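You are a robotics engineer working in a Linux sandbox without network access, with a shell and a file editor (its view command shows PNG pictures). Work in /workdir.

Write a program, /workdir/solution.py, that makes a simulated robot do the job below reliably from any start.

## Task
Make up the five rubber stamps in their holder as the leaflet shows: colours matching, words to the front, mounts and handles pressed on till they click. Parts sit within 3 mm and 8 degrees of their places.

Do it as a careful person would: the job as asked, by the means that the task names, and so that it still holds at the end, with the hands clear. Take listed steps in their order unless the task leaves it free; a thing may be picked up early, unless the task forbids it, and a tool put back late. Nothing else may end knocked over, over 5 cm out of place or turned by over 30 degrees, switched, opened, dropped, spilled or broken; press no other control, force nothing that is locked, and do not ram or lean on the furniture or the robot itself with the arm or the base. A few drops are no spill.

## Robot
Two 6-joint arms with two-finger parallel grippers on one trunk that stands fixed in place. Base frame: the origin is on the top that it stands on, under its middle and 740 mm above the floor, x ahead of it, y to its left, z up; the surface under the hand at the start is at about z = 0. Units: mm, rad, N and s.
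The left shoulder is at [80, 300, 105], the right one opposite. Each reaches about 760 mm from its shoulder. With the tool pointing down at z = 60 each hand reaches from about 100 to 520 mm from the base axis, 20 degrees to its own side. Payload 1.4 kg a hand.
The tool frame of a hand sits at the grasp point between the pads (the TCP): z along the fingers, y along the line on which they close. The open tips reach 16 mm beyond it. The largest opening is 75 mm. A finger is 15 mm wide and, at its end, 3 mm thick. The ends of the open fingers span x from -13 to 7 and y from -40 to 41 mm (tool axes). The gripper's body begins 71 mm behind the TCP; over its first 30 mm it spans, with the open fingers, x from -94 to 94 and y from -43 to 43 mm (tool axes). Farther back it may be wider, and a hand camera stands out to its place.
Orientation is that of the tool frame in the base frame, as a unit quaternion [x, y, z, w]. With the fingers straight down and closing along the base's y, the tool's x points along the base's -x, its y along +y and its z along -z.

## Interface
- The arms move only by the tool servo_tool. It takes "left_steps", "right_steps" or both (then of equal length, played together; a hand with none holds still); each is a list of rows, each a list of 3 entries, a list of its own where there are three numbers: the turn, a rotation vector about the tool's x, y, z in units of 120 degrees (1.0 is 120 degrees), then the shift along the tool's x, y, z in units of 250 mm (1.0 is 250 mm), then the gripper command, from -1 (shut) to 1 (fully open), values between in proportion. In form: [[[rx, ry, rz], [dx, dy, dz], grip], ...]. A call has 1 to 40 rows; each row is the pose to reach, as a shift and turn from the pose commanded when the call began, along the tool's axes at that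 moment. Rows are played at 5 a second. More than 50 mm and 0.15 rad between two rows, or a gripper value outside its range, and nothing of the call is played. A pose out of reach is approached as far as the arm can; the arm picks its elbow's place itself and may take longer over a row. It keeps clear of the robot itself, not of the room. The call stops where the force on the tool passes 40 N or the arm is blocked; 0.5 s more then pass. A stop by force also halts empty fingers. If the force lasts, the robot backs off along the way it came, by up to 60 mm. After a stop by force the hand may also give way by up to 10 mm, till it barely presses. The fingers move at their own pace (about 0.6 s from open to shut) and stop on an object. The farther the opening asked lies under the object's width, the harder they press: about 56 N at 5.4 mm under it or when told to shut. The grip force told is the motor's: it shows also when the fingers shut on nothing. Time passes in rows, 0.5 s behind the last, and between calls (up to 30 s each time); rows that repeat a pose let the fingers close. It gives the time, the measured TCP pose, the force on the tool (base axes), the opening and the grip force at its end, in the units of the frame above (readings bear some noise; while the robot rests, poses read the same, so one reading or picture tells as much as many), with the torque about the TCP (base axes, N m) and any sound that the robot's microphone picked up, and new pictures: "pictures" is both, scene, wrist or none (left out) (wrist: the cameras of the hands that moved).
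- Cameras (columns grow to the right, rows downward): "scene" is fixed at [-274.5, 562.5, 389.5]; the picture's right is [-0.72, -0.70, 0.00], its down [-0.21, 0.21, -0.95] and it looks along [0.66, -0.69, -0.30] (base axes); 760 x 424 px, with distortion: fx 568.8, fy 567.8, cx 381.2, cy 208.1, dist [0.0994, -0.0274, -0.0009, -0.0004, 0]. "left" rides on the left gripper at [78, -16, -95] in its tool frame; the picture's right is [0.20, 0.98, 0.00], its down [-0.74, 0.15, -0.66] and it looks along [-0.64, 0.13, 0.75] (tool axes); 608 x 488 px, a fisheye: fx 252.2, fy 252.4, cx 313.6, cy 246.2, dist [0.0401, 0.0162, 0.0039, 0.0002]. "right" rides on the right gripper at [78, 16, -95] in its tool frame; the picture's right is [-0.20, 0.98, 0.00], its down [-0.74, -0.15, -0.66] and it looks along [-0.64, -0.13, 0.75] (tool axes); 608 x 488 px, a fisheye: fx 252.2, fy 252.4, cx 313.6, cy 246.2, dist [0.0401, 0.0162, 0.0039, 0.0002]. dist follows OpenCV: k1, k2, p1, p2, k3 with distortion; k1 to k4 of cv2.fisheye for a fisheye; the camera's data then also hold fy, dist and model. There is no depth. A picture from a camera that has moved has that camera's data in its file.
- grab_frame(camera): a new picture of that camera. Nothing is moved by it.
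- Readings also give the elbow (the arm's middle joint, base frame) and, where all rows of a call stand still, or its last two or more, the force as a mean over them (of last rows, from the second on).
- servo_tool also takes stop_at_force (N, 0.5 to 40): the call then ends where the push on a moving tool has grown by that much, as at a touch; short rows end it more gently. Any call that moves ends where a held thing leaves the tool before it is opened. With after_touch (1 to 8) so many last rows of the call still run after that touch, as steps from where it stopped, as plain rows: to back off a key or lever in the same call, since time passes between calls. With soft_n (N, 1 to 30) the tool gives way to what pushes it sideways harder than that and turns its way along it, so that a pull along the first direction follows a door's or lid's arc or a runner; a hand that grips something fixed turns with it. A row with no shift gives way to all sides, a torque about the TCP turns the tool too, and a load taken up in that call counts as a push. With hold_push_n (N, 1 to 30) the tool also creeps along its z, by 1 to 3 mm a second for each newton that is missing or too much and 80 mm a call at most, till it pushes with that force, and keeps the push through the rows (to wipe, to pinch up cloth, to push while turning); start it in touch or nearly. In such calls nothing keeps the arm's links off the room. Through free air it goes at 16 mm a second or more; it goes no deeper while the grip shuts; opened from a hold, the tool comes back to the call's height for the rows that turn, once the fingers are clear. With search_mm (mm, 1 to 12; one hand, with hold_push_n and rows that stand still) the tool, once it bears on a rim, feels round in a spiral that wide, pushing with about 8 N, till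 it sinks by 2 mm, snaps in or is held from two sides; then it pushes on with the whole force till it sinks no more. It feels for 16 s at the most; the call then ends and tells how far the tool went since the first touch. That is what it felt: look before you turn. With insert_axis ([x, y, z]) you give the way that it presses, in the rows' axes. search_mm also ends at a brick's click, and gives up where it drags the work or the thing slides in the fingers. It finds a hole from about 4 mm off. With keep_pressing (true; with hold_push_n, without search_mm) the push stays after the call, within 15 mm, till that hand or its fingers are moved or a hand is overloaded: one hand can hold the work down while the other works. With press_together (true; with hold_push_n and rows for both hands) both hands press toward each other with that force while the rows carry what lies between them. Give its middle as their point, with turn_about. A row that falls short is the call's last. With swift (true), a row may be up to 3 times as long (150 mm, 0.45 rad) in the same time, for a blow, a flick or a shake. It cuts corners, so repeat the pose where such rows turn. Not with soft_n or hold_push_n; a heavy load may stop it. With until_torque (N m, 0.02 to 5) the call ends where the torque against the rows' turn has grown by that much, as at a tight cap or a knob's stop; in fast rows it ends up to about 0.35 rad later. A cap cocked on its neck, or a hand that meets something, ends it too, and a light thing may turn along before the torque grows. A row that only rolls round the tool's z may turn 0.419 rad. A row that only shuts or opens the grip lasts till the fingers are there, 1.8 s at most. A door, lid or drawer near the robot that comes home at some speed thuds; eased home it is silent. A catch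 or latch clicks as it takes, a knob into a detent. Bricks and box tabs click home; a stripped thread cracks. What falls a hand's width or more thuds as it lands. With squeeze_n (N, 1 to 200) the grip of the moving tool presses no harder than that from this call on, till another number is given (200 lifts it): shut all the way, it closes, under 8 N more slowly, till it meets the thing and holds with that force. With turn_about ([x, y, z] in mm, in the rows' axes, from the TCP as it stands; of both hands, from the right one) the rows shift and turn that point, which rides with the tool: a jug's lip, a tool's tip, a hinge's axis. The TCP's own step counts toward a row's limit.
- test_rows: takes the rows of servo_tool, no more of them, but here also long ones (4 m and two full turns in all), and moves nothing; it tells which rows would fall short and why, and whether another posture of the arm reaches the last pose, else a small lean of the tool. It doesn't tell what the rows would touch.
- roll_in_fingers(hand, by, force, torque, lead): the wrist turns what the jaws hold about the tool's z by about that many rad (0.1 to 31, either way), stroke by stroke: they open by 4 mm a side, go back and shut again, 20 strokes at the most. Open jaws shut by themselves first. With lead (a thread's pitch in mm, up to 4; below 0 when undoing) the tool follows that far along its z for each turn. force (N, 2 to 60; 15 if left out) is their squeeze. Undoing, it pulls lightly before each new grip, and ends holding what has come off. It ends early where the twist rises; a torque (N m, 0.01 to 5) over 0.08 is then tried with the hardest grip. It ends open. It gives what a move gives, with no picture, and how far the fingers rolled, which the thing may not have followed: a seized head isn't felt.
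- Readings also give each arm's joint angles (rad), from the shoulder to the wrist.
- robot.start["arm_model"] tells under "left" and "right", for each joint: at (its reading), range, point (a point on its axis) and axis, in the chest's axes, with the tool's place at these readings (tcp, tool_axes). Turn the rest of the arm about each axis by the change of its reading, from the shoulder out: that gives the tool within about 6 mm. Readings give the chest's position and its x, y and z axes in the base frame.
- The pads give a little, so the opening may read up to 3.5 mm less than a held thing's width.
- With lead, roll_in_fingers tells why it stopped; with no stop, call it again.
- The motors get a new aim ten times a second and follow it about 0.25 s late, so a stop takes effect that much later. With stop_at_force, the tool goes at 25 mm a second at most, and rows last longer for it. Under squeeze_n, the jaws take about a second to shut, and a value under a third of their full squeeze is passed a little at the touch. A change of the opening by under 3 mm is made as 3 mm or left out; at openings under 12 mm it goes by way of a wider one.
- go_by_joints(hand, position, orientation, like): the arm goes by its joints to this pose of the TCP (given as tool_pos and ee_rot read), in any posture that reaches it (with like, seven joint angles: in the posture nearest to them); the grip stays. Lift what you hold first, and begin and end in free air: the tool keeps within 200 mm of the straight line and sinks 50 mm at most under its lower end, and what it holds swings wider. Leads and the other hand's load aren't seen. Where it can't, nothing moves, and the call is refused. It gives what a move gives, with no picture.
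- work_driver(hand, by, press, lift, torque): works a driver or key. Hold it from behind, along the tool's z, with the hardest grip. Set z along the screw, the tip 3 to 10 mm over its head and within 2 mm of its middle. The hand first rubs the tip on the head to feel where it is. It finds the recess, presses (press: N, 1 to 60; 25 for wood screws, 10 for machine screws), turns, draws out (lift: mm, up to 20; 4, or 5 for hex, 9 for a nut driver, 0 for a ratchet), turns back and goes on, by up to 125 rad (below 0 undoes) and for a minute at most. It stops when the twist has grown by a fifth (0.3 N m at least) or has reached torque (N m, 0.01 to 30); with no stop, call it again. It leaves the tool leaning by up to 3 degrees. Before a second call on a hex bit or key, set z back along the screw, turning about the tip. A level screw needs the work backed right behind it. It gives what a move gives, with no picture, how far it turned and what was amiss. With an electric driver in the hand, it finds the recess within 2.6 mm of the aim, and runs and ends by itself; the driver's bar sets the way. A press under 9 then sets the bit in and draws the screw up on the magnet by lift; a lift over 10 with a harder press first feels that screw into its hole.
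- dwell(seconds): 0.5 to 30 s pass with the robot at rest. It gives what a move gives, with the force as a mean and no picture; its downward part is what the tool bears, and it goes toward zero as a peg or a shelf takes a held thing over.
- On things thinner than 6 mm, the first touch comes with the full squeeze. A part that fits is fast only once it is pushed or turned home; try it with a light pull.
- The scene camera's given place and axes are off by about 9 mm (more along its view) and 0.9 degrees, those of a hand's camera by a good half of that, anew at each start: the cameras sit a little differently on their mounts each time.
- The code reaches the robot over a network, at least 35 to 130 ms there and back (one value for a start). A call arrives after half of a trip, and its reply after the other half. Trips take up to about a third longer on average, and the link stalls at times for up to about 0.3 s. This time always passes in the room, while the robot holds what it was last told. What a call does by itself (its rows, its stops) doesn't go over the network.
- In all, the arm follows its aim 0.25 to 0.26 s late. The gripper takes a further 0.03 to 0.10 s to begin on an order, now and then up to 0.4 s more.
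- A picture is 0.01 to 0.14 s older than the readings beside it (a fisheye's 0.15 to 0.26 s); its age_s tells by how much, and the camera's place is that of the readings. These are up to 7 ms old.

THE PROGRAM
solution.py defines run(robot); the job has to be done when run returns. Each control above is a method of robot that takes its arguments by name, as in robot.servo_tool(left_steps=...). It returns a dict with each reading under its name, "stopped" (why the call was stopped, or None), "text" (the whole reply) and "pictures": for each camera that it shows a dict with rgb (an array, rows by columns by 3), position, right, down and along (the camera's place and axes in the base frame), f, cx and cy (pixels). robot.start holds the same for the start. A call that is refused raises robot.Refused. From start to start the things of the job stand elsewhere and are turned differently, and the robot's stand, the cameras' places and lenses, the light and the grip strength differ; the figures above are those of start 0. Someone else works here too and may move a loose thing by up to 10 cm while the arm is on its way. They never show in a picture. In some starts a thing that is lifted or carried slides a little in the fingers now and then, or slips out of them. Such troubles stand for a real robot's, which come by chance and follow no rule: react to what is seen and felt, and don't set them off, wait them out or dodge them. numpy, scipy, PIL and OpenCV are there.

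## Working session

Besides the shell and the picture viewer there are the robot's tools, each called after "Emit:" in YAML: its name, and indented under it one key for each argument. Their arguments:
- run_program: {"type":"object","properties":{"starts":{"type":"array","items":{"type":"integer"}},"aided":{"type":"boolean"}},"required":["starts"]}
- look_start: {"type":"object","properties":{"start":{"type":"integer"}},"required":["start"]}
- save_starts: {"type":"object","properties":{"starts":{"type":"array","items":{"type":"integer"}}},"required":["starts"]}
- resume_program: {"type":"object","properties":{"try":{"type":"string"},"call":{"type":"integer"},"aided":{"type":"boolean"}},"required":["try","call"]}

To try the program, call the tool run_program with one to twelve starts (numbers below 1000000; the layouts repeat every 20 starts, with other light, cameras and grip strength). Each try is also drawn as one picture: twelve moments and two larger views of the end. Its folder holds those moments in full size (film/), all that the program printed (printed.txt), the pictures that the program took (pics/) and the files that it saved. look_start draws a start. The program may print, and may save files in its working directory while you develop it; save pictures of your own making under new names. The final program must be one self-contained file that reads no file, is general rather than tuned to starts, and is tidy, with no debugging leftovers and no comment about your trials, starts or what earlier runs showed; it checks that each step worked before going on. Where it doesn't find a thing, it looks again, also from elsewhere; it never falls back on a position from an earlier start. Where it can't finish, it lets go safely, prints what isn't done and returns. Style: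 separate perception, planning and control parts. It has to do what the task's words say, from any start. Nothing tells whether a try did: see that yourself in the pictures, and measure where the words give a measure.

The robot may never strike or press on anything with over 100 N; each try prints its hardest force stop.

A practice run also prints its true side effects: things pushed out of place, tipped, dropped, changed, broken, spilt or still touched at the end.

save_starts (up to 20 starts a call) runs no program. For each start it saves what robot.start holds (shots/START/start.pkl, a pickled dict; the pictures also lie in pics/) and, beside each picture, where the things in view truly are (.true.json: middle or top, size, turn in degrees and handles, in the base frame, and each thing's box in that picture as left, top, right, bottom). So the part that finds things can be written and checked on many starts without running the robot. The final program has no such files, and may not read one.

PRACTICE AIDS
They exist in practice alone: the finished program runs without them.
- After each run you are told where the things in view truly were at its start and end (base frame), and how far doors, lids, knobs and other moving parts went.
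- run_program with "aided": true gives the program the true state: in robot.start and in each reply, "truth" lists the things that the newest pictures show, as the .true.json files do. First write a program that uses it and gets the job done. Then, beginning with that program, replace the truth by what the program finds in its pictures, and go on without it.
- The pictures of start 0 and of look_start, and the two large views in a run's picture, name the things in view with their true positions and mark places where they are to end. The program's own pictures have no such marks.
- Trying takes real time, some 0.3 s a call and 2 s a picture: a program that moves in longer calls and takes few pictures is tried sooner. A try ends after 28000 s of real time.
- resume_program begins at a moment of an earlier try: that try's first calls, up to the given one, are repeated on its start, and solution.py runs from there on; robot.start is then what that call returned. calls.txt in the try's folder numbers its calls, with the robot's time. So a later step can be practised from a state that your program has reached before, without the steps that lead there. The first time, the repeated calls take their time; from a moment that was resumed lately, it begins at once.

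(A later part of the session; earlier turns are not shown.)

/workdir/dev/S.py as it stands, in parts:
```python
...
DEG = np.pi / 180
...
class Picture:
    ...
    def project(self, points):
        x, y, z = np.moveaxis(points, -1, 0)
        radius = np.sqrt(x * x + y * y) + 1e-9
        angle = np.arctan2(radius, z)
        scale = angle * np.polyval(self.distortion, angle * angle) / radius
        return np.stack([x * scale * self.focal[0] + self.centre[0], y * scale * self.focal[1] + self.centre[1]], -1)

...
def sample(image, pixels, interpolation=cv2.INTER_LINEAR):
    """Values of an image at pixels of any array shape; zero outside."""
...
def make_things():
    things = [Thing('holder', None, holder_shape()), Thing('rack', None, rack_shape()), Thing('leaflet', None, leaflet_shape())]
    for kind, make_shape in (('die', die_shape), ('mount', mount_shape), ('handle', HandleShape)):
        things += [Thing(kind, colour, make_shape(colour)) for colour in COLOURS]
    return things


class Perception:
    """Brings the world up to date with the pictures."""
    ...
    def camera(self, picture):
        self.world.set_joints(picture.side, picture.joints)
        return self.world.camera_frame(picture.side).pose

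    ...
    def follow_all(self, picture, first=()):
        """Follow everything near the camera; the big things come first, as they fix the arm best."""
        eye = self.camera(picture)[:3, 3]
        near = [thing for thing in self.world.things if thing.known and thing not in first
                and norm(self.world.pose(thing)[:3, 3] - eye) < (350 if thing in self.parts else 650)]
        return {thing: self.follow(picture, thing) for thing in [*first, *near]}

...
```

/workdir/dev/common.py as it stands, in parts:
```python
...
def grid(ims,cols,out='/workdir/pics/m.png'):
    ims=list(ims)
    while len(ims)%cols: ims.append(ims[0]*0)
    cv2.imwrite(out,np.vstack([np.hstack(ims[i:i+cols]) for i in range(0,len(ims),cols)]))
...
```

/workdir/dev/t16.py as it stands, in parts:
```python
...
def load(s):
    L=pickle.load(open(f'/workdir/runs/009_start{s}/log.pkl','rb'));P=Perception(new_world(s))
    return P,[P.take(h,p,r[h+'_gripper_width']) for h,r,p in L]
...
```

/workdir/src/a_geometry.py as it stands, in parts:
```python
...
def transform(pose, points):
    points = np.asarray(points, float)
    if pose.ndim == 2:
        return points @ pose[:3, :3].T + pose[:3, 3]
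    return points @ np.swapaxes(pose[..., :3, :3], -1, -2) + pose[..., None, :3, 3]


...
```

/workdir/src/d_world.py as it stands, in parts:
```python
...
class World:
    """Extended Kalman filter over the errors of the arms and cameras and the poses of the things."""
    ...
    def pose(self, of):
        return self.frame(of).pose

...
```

View /workdir/pics/m.png

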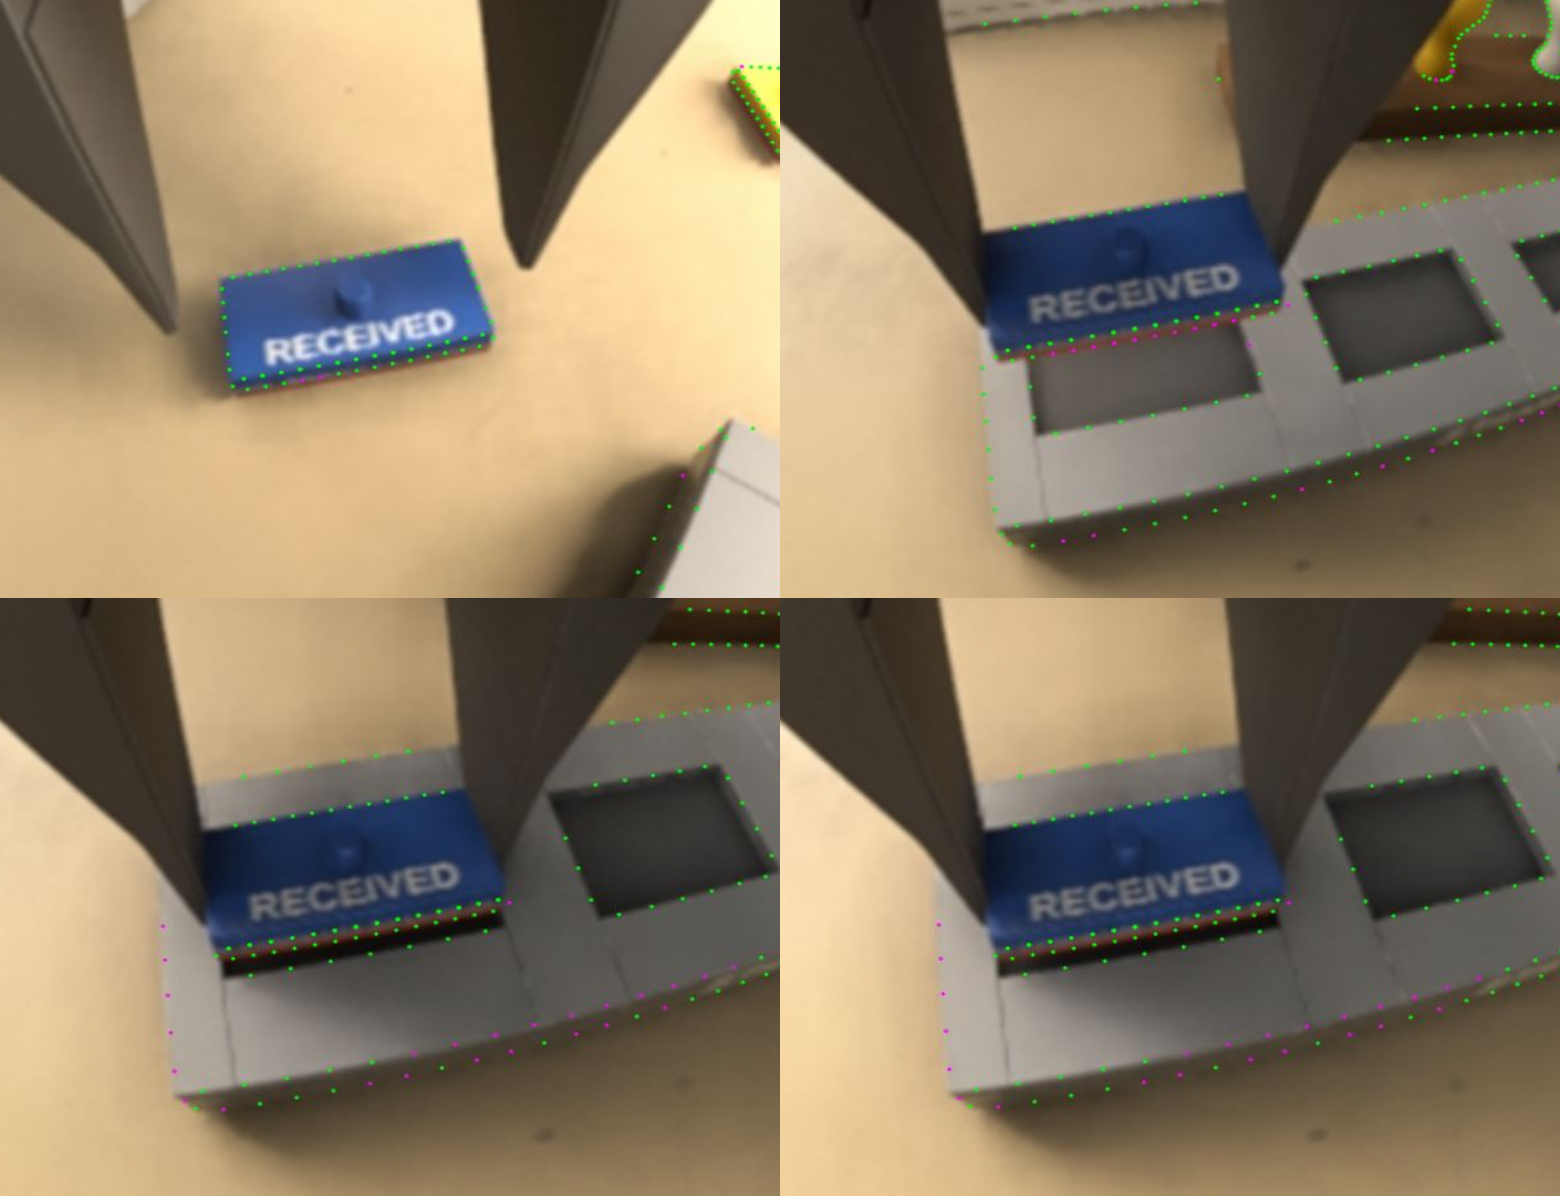

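```bash
cd /workdir; grep -E '^==|SETBACK|grip |gripped|seated|let_go|check (True|False)|heard|call [0-9]+ servo' runs/012_start8/log.txt | cut -c1-150 | head -150
```

```text
== blue die call 43 t 0 real 55
  grip right [197. -50.  20.] lean 0 w 56.0 hold [ 0.   0.  19.9] room 0.56
  look 15 r grip db:68/70 H:45/46 dy:64/65
  gripped 54.9 inhand [-0.  -0.4  0.2 -0.1 -0.  -0. ]
  !! SETBACK blue die it does not go in
== blue die call 176 t 226 real 134
  !! SETBACK blue die it is not to be found
== blue die call 235 t 0 real 177
  !! SETBACK blue die it is not to be found
== blue die call 298 t 0 real 224
  !! SETBACK blue die it is not to be found
== red die call 361 t 0 real 270
  grip left [471. 115.  21.] lean 22 w 32.0 hold [-4.1 -0.  21.2] room 0.75
  look 87 l grip dr:58/66 H:67/202 R:13/29
  gripped 30.8 inhand [ 0.2 -0.   0.9  0.1 -0.1  0. ]
  !! SETBACK red die the holder is not where it was
  let_go None [186.3 -85.9   6.2] clicks 0
== red die call 396 t 563 real 296
  grip right [187. -89.  20.] lean 0 w 50.0 hold [-0.  -0.  19.9] room 0.57
  look 92 r grip dr:54/66 H:80/107 R:21/21 L:12/14 dg:13/13 dy:26/29
  gripped 49.0 inhand [ 0.1  0.7  0.8  0.2 -0.   0. ]
  seated [-0.3  1.5  1.8  0.2  0.1 -0.2]
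  let_go holder [ 314.9 -143.    18. ] clicks 0
  look 99 r check_seated H:186/221 dr:65/66 R:80/81 dg:40/48 hb:52/54 hr:50/54 hy:21/25
  check True [-0.1 -0.4 -0.1 -0.6 -0.1 -0. ]
== green die call 466 t 0 real 337
  grip right [ 190. -209.   20.] lean 0 w 26.0 hold [ 0.   0.  19.9] room 0.55
  look 102 r grip dg:48/48 H:80/102 R:55/56 dr:61/66 hr:31/31 hy:36/48 hw:24/28
  gripped 24.8 inhand [ 0.3 -0.1  0.8 -0.1  0.1  0. ]
  !! SETBACK green die it does not go in
  let_go None [ 187.7 -195.2    0.8] clicks 0
== green die call 663 t 850 real 452
  grip right [ 186. -196.   20.] lean 0 w 26.0 hold [ 0.   0.  19.9] room 0.54
  look 130 r grip dg:48/48 H:78/98 R:53/54 dr:58/66 hr:24/25 hy:36/48 hw:29/40
  gripped 24.8 inhand [-0.8 -0.   0.2  0.1 -0.  -0. ]
  seated [-0.5  0.5  2.   0.2  0.2  0.1]
  let_go holder [ 314.9 -211.8   18.1] clicks 0
  look 135 r check_seated H:125/144 dg:37/48 R:54/55 L:15/16 dr:48/58 hb:27/32 hr:25/27 hy:47/54 hw:27/58
  check True [ 0.3 -0.4 -0.2 -0.  -0.3  0. ]
== yellow die call 708 t 0 real 478
  grip right [272. 106.  19.] lean 10 w 36.0 hold [-1.9 -0.  18.9] room 0.32
  look 138 r grip dy:48/56 dw:36/51
  gripped 34.9 inhand [-0.2  0.2 -0.1  0.1  0.2 -0. ]
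  !! SETBACK yellow die it does not go in
== yellow die call 871 t 1080 real 581
  !! SETBACK yellow die it is not to be found
== yellow die call 1000 t 0 real 662
  !! SETBACK yellow die it is not to be found
== yellow die call 1056 t 0 real 703
  !! SETBACK yellow die it is not to be found
== white die call 1113 t 0 real 745
  grip left [470. 256.  20.] lean 0 w 34.0 hold [-0.  -0.  19.9] room 0.40
  look 237 l grip dw:44/46
  gripped 33.0 inhand [0.  0.2 0.2 0.1 0.  0. ]
  let_go None [270.9  55.4   2.6] clicks 0
== white die call 1141 t 1434 real 763
  grip right [271.  53.  20.] lean 0 w 34.0 hold [ 0.   0.  19.9] room 0.38
  look 240 r grip dw:45/46 H:24/29
  gripped 33.0 inhand [-0.   0.  -0.2 -0.1  0.1  0. ]
  !! SETBACK white die the holder is not where it was
== white die call 1195 t 1504 real 802
  !! SETBACK white die no hand can take it
== white die call 1204 t 0 real 819
  !! SETBACK white die no hand can take it
== white die call 1204 t 0 real 829
  !! SETBACK white die no hand can take it
== blue die call 1204 t 0 real 839
  !! SETBACK blue die it is not to be found
== blue die call 1267 t 0 real 888
  !! SETBACK blue die it is not to be found
== blue die call 1331 t 0 real 932
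  !! SETBACK blue die it is not to be found
== blue die call 1466 t 0 real 1020
   call 1476 servo_tool None ['the left forearm leant on something, up to 7 N']
   call 1477 servo_tool None ['the left forearm leant on something, up to 12 N']
   call 1480 servo_tool None ['the left forearm leant on something, up to 11 N']
  !! SETBACK blue die it is not to be found
== yellow die call 1529 t 0 real 1063
  !! SETBACK yellow die no hand can take it
== yellow die call 1537 t 0 real 1074
  !! SETBACK yellow die no hand can take it
== yellow die call 1537 t 0 real 1078
  !! SETBACK yellow die no hand can take it
== yellow die call 1537 t 0 real 1082
  !! SETBACK yellow die no hand can take it
== white die call 1537 t 0 real 1086
  !! SETBACK white die no hand can take it
== white die call 1537 t 0 real 1097
  !! SETBACK white die no hand can take it
== white die call 1537 t 0 real 1108
  !! SETBACK white die no hand can take it
== white die call 1537 t 0 real 1118
  !! SETBACK white die no hand can take it
== red mount call 1537 t 0 real 1129
  grip right [ 406. -568.   21.] lean 7 w 50.0 hold [-0.  -1.3 20.5] room 0.32
  look 348 r grip mr:86/90 dw:14/54 my:32/49 mw:22/30
  gripped 49.1 inhand [-0.1 -1.1  1.2 -0.2  0.   0. ]
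  !! SETBACK red mount the holder is not where it was
  let_go None [ 186.2 -167.1   -0.1] clicks 0
== red mount call 1579 t 2126 real 1158
  grip right [ 184. -166.   20.] lean 0 w 32.0 hold [ 0.   0.  19.9] room 0.58
  look 354 r grip mr:70/82 H:79/141 R:7/15 dr:26/28
  gripped 31.5 inhand [ 0.  -0.   0.3 -0.  -0.  -0. ]
  seated [0.  0.5 0.9 0.2 0.2 0.1]
   call 1616 servo_tool None ['heard: snap']
  let_go red die [ 314.7 -139.9   25.1] clicks 1
  look 359 r check_seated H:73/98 mr:77/82 R:42/60 dg:32/34 dy:17/53 hb:9/54 hg:7/37 hw:9/54
  check True [ 0.4  0.2  0.  -0.2  0.3  0.5]
== green mount call 1622 t 0 real 1188
  grip right [ 249. -508.   20.] lean 0 w 26.0 hold [-0.  -0.  19.9] room 0.53
  look 362 r grip mg:58/71 my:65/81 mw:9/14
  gripped 25.3 inhand [-1.4 -0.1 -2.2 -0.   0.4 -0. ]
  seated [ 0.3  0.1  0.4  0.3 -0.   0. ]
   call 1688 servo_tool None ['heard: snap']
  let_go green die [ 316.6 -207.6   25.2] clicks 1
  look 370 r check_seated H:90/109 mg:64/71 R:36/47 L:13/13 dg:12/14 dy:21/61 mr:56/58 hb:11/54 hg:5/56 hw:3/25
  check True [-0.2  0.2 -0.1  0.1 -0.5  0.7]
== red handle call 1694 t 0 real 1229
  !! SETBACK red handle it is not to be found
== red handle call 1756 t 0 real 1268
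  !! SETBACK red handle it is not to be found
== red handle call 1814 t 0 real 1306
  grip right [ 428. -148.   59.] lean 7 w 26.6 hold [ 0.4 -0.7 52.9] room 0.32
  look 426 r grip hr:51/58 H:40/51 R:67/67 L:22/23 dy:9/81 dw:0/23 hb:23/29 hy:40/56 hw:36/56
  gripped 25.2 inhand [-0.  -0.3 -0.3 -0.   0.1 -0. ]
  !! SETBACK red handle the holder is not where it was
== red handle call 1898 t 2533 real 1353
  grip right [ 473. -136.   21.] lean 14 w 26.6 hold [-7.   0.  45.5] room 0.52
  look 432 r grip hr:24/30 R:53/58 L:22/30 dy:6/55 dw:15/42 hy:38/56 hw:25/40
  !! SETBACK red handle the fingers did not get round it
== green handle call 1917 t 2555 real 1365
  grip right [ 407. -395.   59.] lean 7 w 26.6 hold [-0.4  0.7 52.9] room 0.38
  look 452 r grip hg:46/58 H:63/96 R:87/89 L:9/19 dg:11/16 dy:6/24 dw:9/40 mb:65/71 mg:22/27 my:76/79 hb:50/54 hy:42/44 hw:37/56
  gripped 25.2 inhand [ 0.2 -0.5  0.7 -0.1 -0.  -0. ]
  seated [-0.  -0.   2.4 -0.1 -0.2 -0. ]
   call 2007 servo_tool None ['heard: snap']
  let_go green mount [ 316.1 -206.9   35. ] clicks 1
   call 2008 servo_tool stopped in row 1 (right hand): the force on the tool passed its limit at 40 N (the readings are from after the stop); the comm
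   call 2009 servo_tool None ['stops so far: 1, the hardest at 40 N']
   call 2010 servo_tool None ['stops so far: 1, the hardest at 40 N']
   call 2011 servo_tool None ['stops so far: 1, the hardest at 40 N']
  look 456 r check_seated H:138/200 hg:47/58 R:90/92 dr:24/36 dg:9/24 dy:6/33 dw:6/19 mr:60/81 mg:33/45 hb:44/56 hr:9/29 hy:53/54
  check True [  0.5  -0.   -0.1   0.6  -0.7 165. ]
== red handle call 2013 t 0 real 1424
   call 2014 servo_tool None ['stops so far: 1, the hardest at 40 N']
   call 2017 servo_tool None ['stops so far: 1, the hardest at 40 N']
   call 2018 servo_tool None ['stops so far: 1, the hardest at 40 N']
   call 2021 servo_tool None ['stops so far: 1, the hardest at 40 N']
   call 2024 servo_tool None ['stops so far: 1, the hardest at 40 N']
   call 2027 servo_tool None ['stops so far: 1, the hardest at 40 N']
```

```bash
cd /workdir; cat > dev/replay.py <<'E'
from common import *
def looks(run):
    f=open(f'/workdir/runs/{run}/looks.pkl','rb')
    while True:
        try: yield pickle.load(f)
        except EOFError: return
def get(run,ids):
    ids=set(ids);out={}
    for L in looks(run):
        if L['i'] in ids: out[L['i']]=L
        if len(out)==len(ids): break
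    return out
def data_of(L):
    d=dict(L['data']);d['rgb']=cv2.imdecode(d['rgb'],1);return d
def restore(L,w=None):
    if w is None: w=World(make_things(),L['joints'])
    by={t.name:t for t in w.things}
    w.state=L['state'].copy();w.covariance=L['cov'].astype(float);w.joints=dict(L['joints'])
    for t,d in zip(w.things,L['things']):
        t.parent=by.get(d['parent'],d['parent']);t.anchor=d['anchor'];t.sure=d['sure'];t.tumbled=d['tumbled']
    P=Perception(w);P.finger_fits=dict(L['ff']);return w,P,by
def take(L,w=None):
    w,P,by=restore(L,w);return w,P,by,P.take(L['side'],data_of(L),L['width'])
E
cd dev; python - <<'E'
from replay import *
Ls=get('012_start8',(15,16,17))
ims=[]
for i,L in Ls.items():
    im=data_of(L)['rgb'][:380,:,::-1][::-1,::-1];im=im[125:215,225:360].astype(float);im=np.clip((im/np.percentile(im,97))**.6*255,0,255).astype(np.uint8)
    ims.append(cv2.resize(im,None,fx=6,fy=6,interpolation=cv2.INTER_CUBIC))
grid(ims,2)
E
```

```text
(no output)
```

View /workdir/pics/m.png

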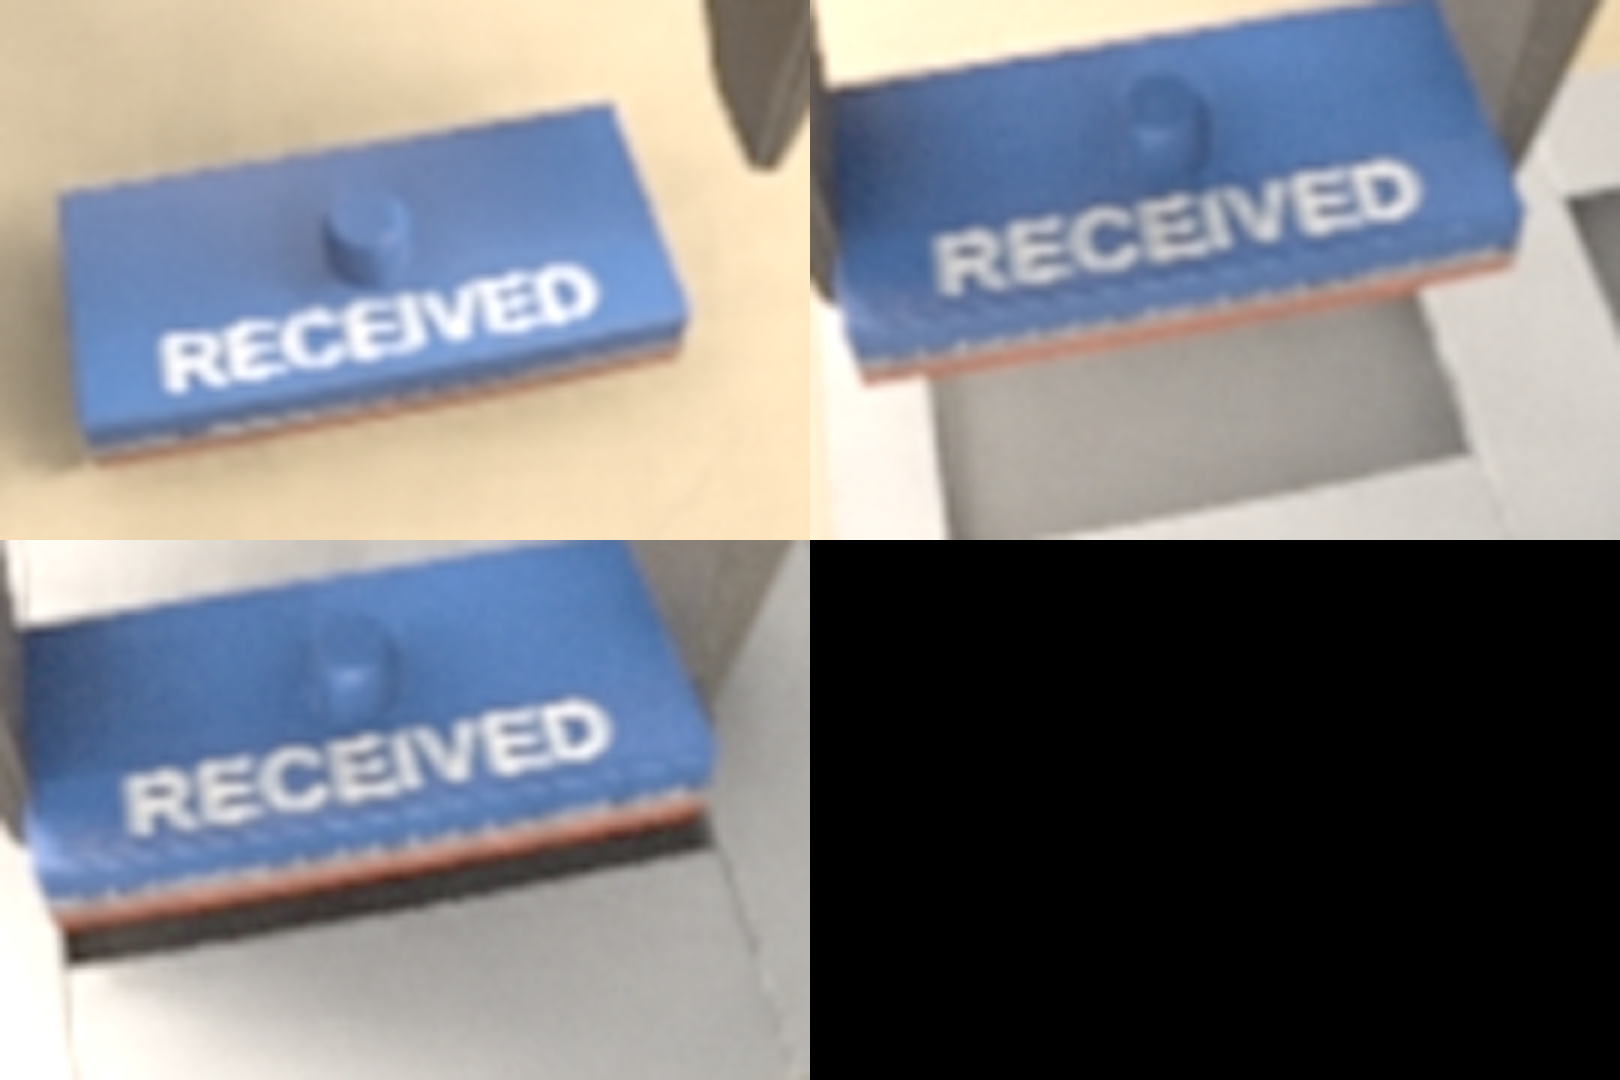

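```bash
cd /workdir; grep -n "fr.pkl" -B22 -A3 dev/exp2.py | cut -c1-220 | head -60; python - <<'E'
import pickle
d=pickle.load(open('runs/011_start8/fr.pkl','rb'));print(type(d),len(d));print(d[0] if isinstance(d,list) else d.keys())
E
sed -n 76,80p runs/012_start8/calls.txt | cut -c1-300; grep -m1 "call 2008" runs/012_start8/log.txt
```

```text
1-from exp1 import *
2-import exp1
3-def job(robot,w,a,T,H,col):
4-    process(w,'right',robot.start['pictures']['right'],a.width,True,[])
5-    a.route(polar('right',0,240,140,15))
6-    for az,r,z,l in((36,220,195,22),(4,220,195,22),(0,200,130,0),(45,200,130,0)): a.route(polar('right',az,r,z,l));a.look('survey',True)
7-    a.route(polar('right',20,260,90,0))
8-    cmd=a.read.copy();c0=cmd.copy();fr=[];rng=np.random.default_rng(1);off=np.zeros(3)
9-    for i in range(90):
10-        sg=(.5,1,2,5)[i%4];off=off*.9+rng.normal(0,sg,3);new=moved(c0,off);t=to_twist(inv(cmd)@new)
11-        r=robot.servo_tool(right_steps=[[[0,0,0],(t[:3]/250).tolist(),1.]]*(1+i%2*(i>45)*3));cmd=new;a.take(r);q1=a.q.copy()
12-        if i%3==0: a.take(robot.dwell(seconds=1.))
13-        fr.append((inverse('right',cmd),q1,a.q.copy(),r['right_ft_force']))
14:    pickle.dump(fr,open('fr.pkl','wb'))
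15-    below=H;seat=shift(POCKET_X[col],0,21-POCKET_DEPTH)
16-    for kind,h,nxt in(('die',5.5+15.4,shift(z=10)),('mount',5+15.4,shift(z=8)),('handle',52,None)):
17-        t=T[col+' '+kind];print('==',t.name)
<class 'list'> 90
(array([ 0.34873721,  0.1963255 ,  1.76386187,  1.26230273,  1.5710105 ,
       -0.05624923]), array([ 0.34717423,  0.19670872,  1.76316484,  1.26063901,  1.57142489,
       -0.05779606]), array([ 0.34721688,  0.19524116,  1.76444252,  1.2588517 ,  1.57170974,
       -0.05774308]), [0.0, 0.6, 1.0])
76 119.7 s servo_tool
77 121.3 s servo_tool
78 122.7 s servo_tool
79 123.6 s servo_tool
80 124.6 s servo_tool
   call 2008 servo_tool stopped in row 1 (right hand): the force on the tool passed its limit at 40 N (the readings are from after the stop); the commanded pose is now the measured one ['stops so far: 1, the hardest at 40 N']
```

```bash
cd /workdir/dev; python - <<'E'
from common import *
d=pickle.load(open('../runs/011_start8/fr.pkl','rb'))
c=np.array([x[0] for x in d])/DEG;q1=np.array([x[1] for x in d])/DEG;q=np.array([x[2] for x in d])/DEG
im=np.full((6*170,1500,3),255,np.uint8)
for j in range(6):
    m=c[:,j].mean();s=80/max(np.abs(c[:,j]-m).max(),np.abs(q[:,j]-m).max())
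    for arr,col in((c,(0,0,255)),(q1,(0,180,0)),(q,(255,0,0))):
        pts=np.c_[np.arange(90)*11+10,j*170+85-(arr[:,j]-m)*s].astype(np.int32);cv2.polylines(im,[pts],False,col,1,16)
    cv2.putText(im,'j%d range %.2f'%(j+1,80/s),(5,j*170+15),0,.5,(0,0,0))
    # lag vs needed move
    x=c[1:,j]-q[:-1,j];y=q1[1:,j]-q[:-1,j];k=80/np.abs(x-x.mean()).max()
    cv2.line(im,(1250-240,j*170+85),(1250+240,j*170+85),(200,200,200))
    for i,(a,b) in enumerate(zip(x,y)): cv2.circle(im,(int(1250+(a-x.mean())*k*3),int(j*170+85-b*k)),2,(0,0,255) if (i+1)%2 and i+1>45 else (0,0,0),-1)
    print(j+1,'mean lag',(q[:,j]-c[:,j]).mean().round(2),'sd',(q[:,j]-c[:,j]).std().round(2))
cv2.imwrite('../pics/m.png',im)
E
```

```text
1 mean lag -0.39 sd 0.12
2 mean lag 0.33 sd 0.27
3 mean lag -0.15 sd 0.24
4 mean lag -0.23 sd 0.18
5 mean lag -0.01 sd 0.06
6 mean lag -0.17 sd 0.19
```

View /workdir/pics/m.png

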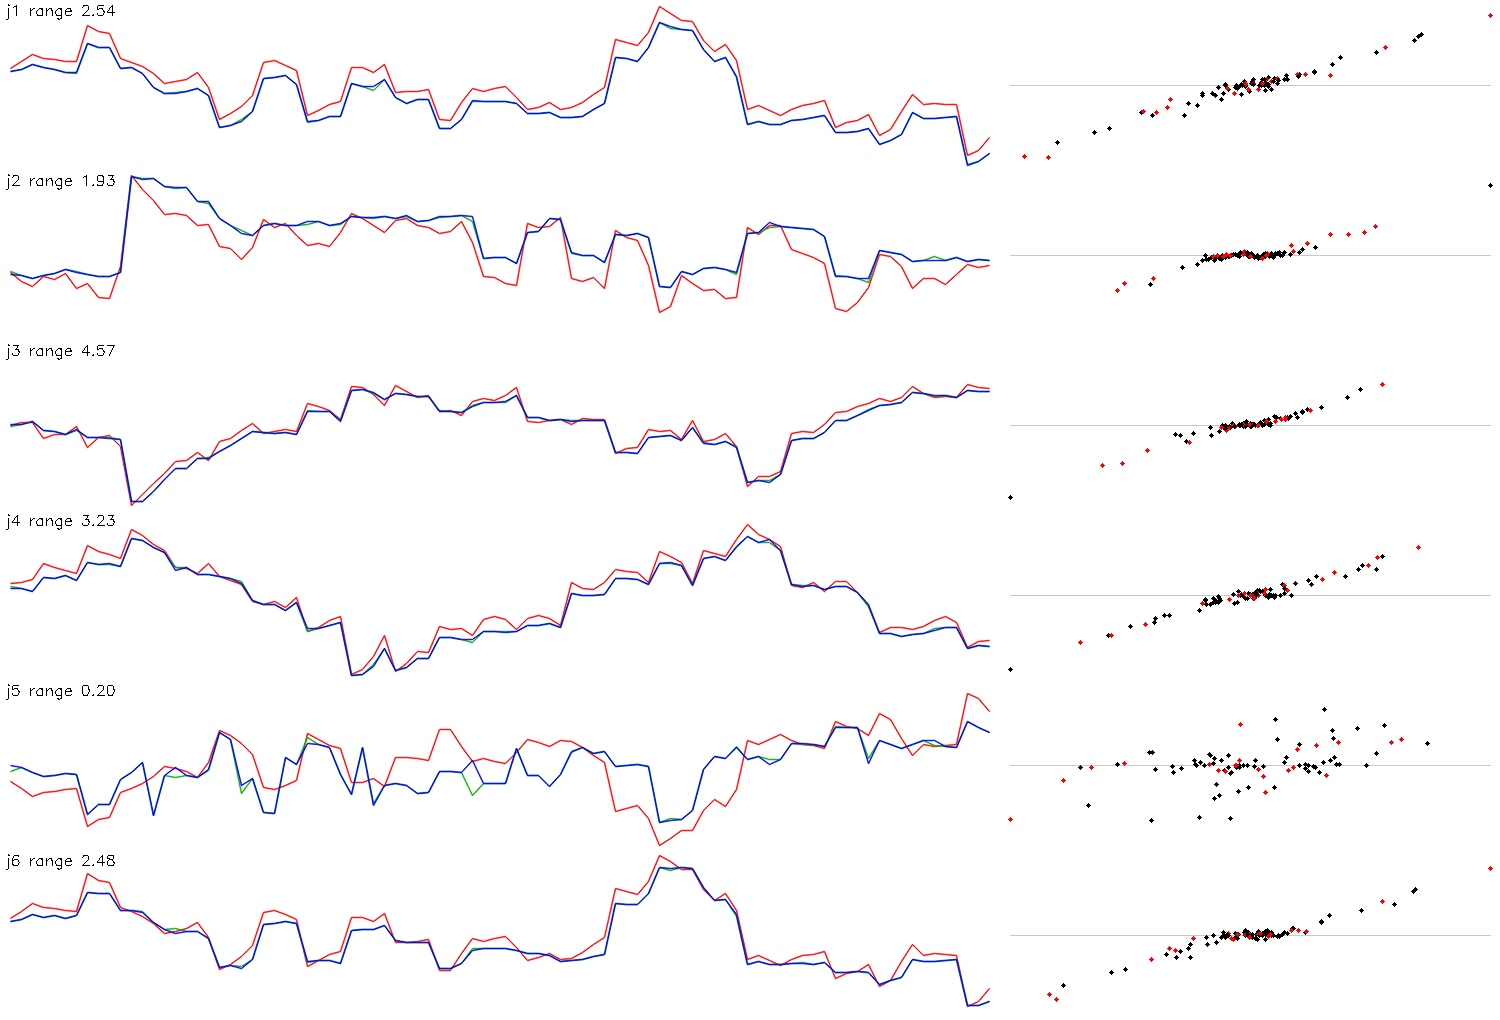

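```bash
cd /workdir; grep -E '^  look (8[4-9]|90|24[0-2]|349|350|427|428) ' runs/012_start8/log.txt | cut -c1-150; python - <<'E'
import cv2,numpy as np
ims=[cv2.imread('runs/012_start8/v%03d.jpg'%i) for i in (88,241,349,427)]
ims=[cv2.resize(im[0:700,100:1116],None,fx=.8,fy=.8,interpolation=cv2.INTER_AREA) for im in ims]
cv2.imwrite('pics/m.png',np.vstack([np.hstack(ims[:2]),np.hstack(ims[2:])]))
E
```

```text
  look 84 r view<locate db:5/64
  look 85 l view<locate dr:42/42 dw:20/29
  look 86 l pick H:64/200 dr:56/66 L:5/20
  look 87 l grip dr:58/66 H:67/202 R:13/29
  look 88 l check_hold<check_hold H:51/109 dr:40/43 R:55/71 dg:41/64 hr:9/54 hy:9/54
  look 89 l check_hold<check_hold H:91/180 dr:40/43 R:30/53 L:21/24 dg:44/76 dy:14/48
  look 90 r view<locate H:92/188 R:92/92 L:11/13 dr:29/32 hb:53/54 hr:53/54 hg:53/56 hy:37/56
  look 240 r grip dw:45/46 H:24/29
  look 241 r check_hold<check_hold H:103/143 dw:30/32 R:49/66 dr:68/80 dg:48/72 mr:49/62 mg:88/100 my:34/37 mw:57/62 hr:5/52 hg:4/37 hy:8/54 hw:9/43
  look 242 r check_hold<check_hold H:74/120 dw:30/34 R:48/68 dr:25/45 dg:43/72 mr:48/60 mg:86/100 mw:60/62 hr:2/48 hg:6/28 hy:12/54 hw:6/38
  look 349 r check_hold<check_hold H:153/206 mr:47/63 R:14/52 dr:49/50 dg:52/72 hb:3/32 hr:4/54 hw:6/47
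  look 350 r check_hold<check_hold H:117/202 mr:51/63 R:31/61 dr:26/40 dg:59/72 hb:5/25 hr:0/41 hw:11/49
  look 427 r check_hold<check_hold H:134/172 hr:32/38 R:93/93 L:24/24 dr:17/19 dg:7/24 dy:7/58 mr:60/66 mg:52/59 hb:52/54 hg:51/52 hy:49/54 hw:51/54
  look 428 r check_hold<check_hold H:111/187 hr:29/38 R:85/85 L:19/19 dr:25/26 dg:16/24 dy:9/61 mr:53/56 mg:61/69 hb:53/56 hg:36/41 hy:42/54 hw:44/54
```

View /workdir/pics/m.png

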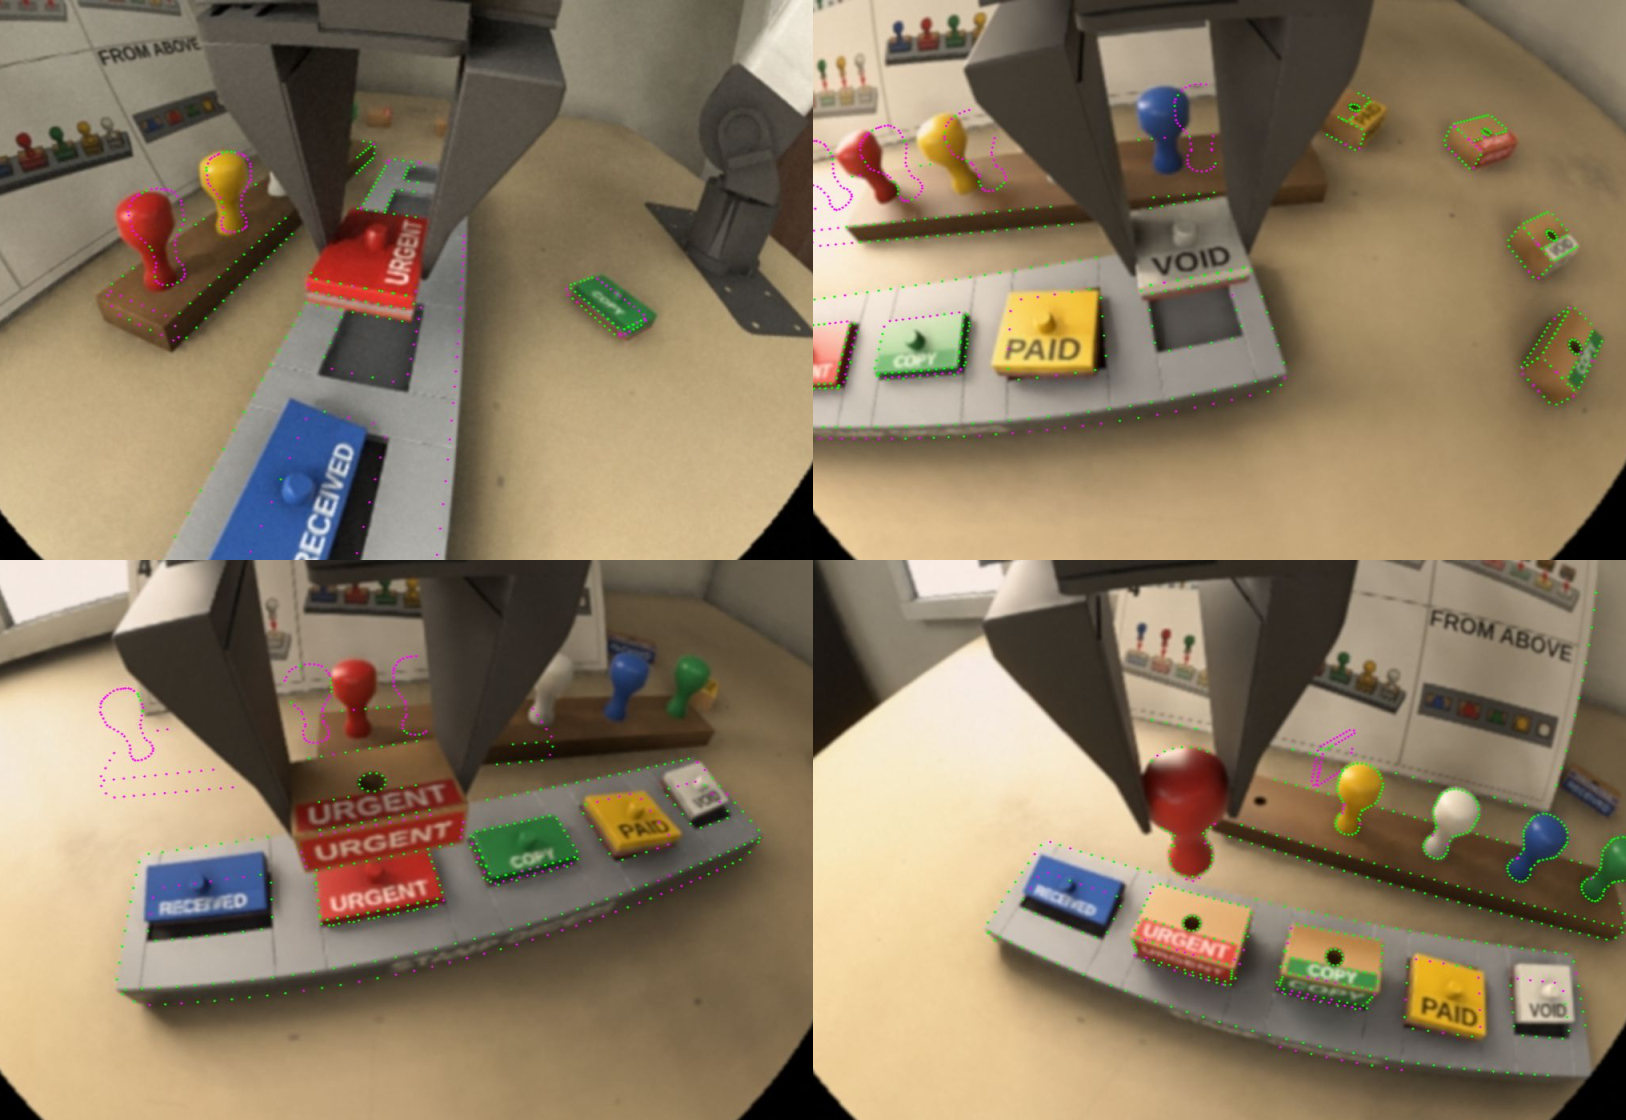

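```bash
cd /workdir/dev; cat > prof.py <<'E'
from replay import *
# rectified views of the side of a die that faces the camera, and of its top
Ls=get('012_start8',(14,15,87,92,102,130,138,237,240));ims=[]
for i,L in Ls.items():
    w,P,by,pic=take(L);t=by[L['part']];P.follow_all(pic,[t]);pose=inv(P.camera(pic))@w.pose(t);eye=inv(pose)[:3,3]
    x,y=np.array(FOOTPRINT[t.colour])/2;out=max((X,-X,Y,-Y),key=lambda o:o@eye-abs(o@[x,y,0]));al=np.cross(Z,out);h=abs(al@[x,y,0])
    u,z=np.meshgrid(np.linspace(-h-3,h+3,400),np.arange(14,-4,-.06))
    pts=out*[x,y,0]+u[...,None]*al+z[...,None]*Z
    im=sample(pic.rgb,pic.project(transform(pose,pts)),cv2.INTER_CUBIC)[...,::-1];im=np.clip((np.maximum(im,0)/np.percentile(im,97))**.7*255,0,255).astype(np.uint8).copy()
    for zz in (0,2,5,10): r=int((14-zz)/.06);im[r,:25]=im[r,-25:]=im[r,190:210]=(255,0,255)
    cv2.putText(im,'%d el %.0f'%(i,np.degrees(np.arctan2(eye[2],out@eye))),(5,15),0,.5,(0,0,0));ims.append(im)
grid(ims,3)
E
python prof.py
```

```text
(no output)
```

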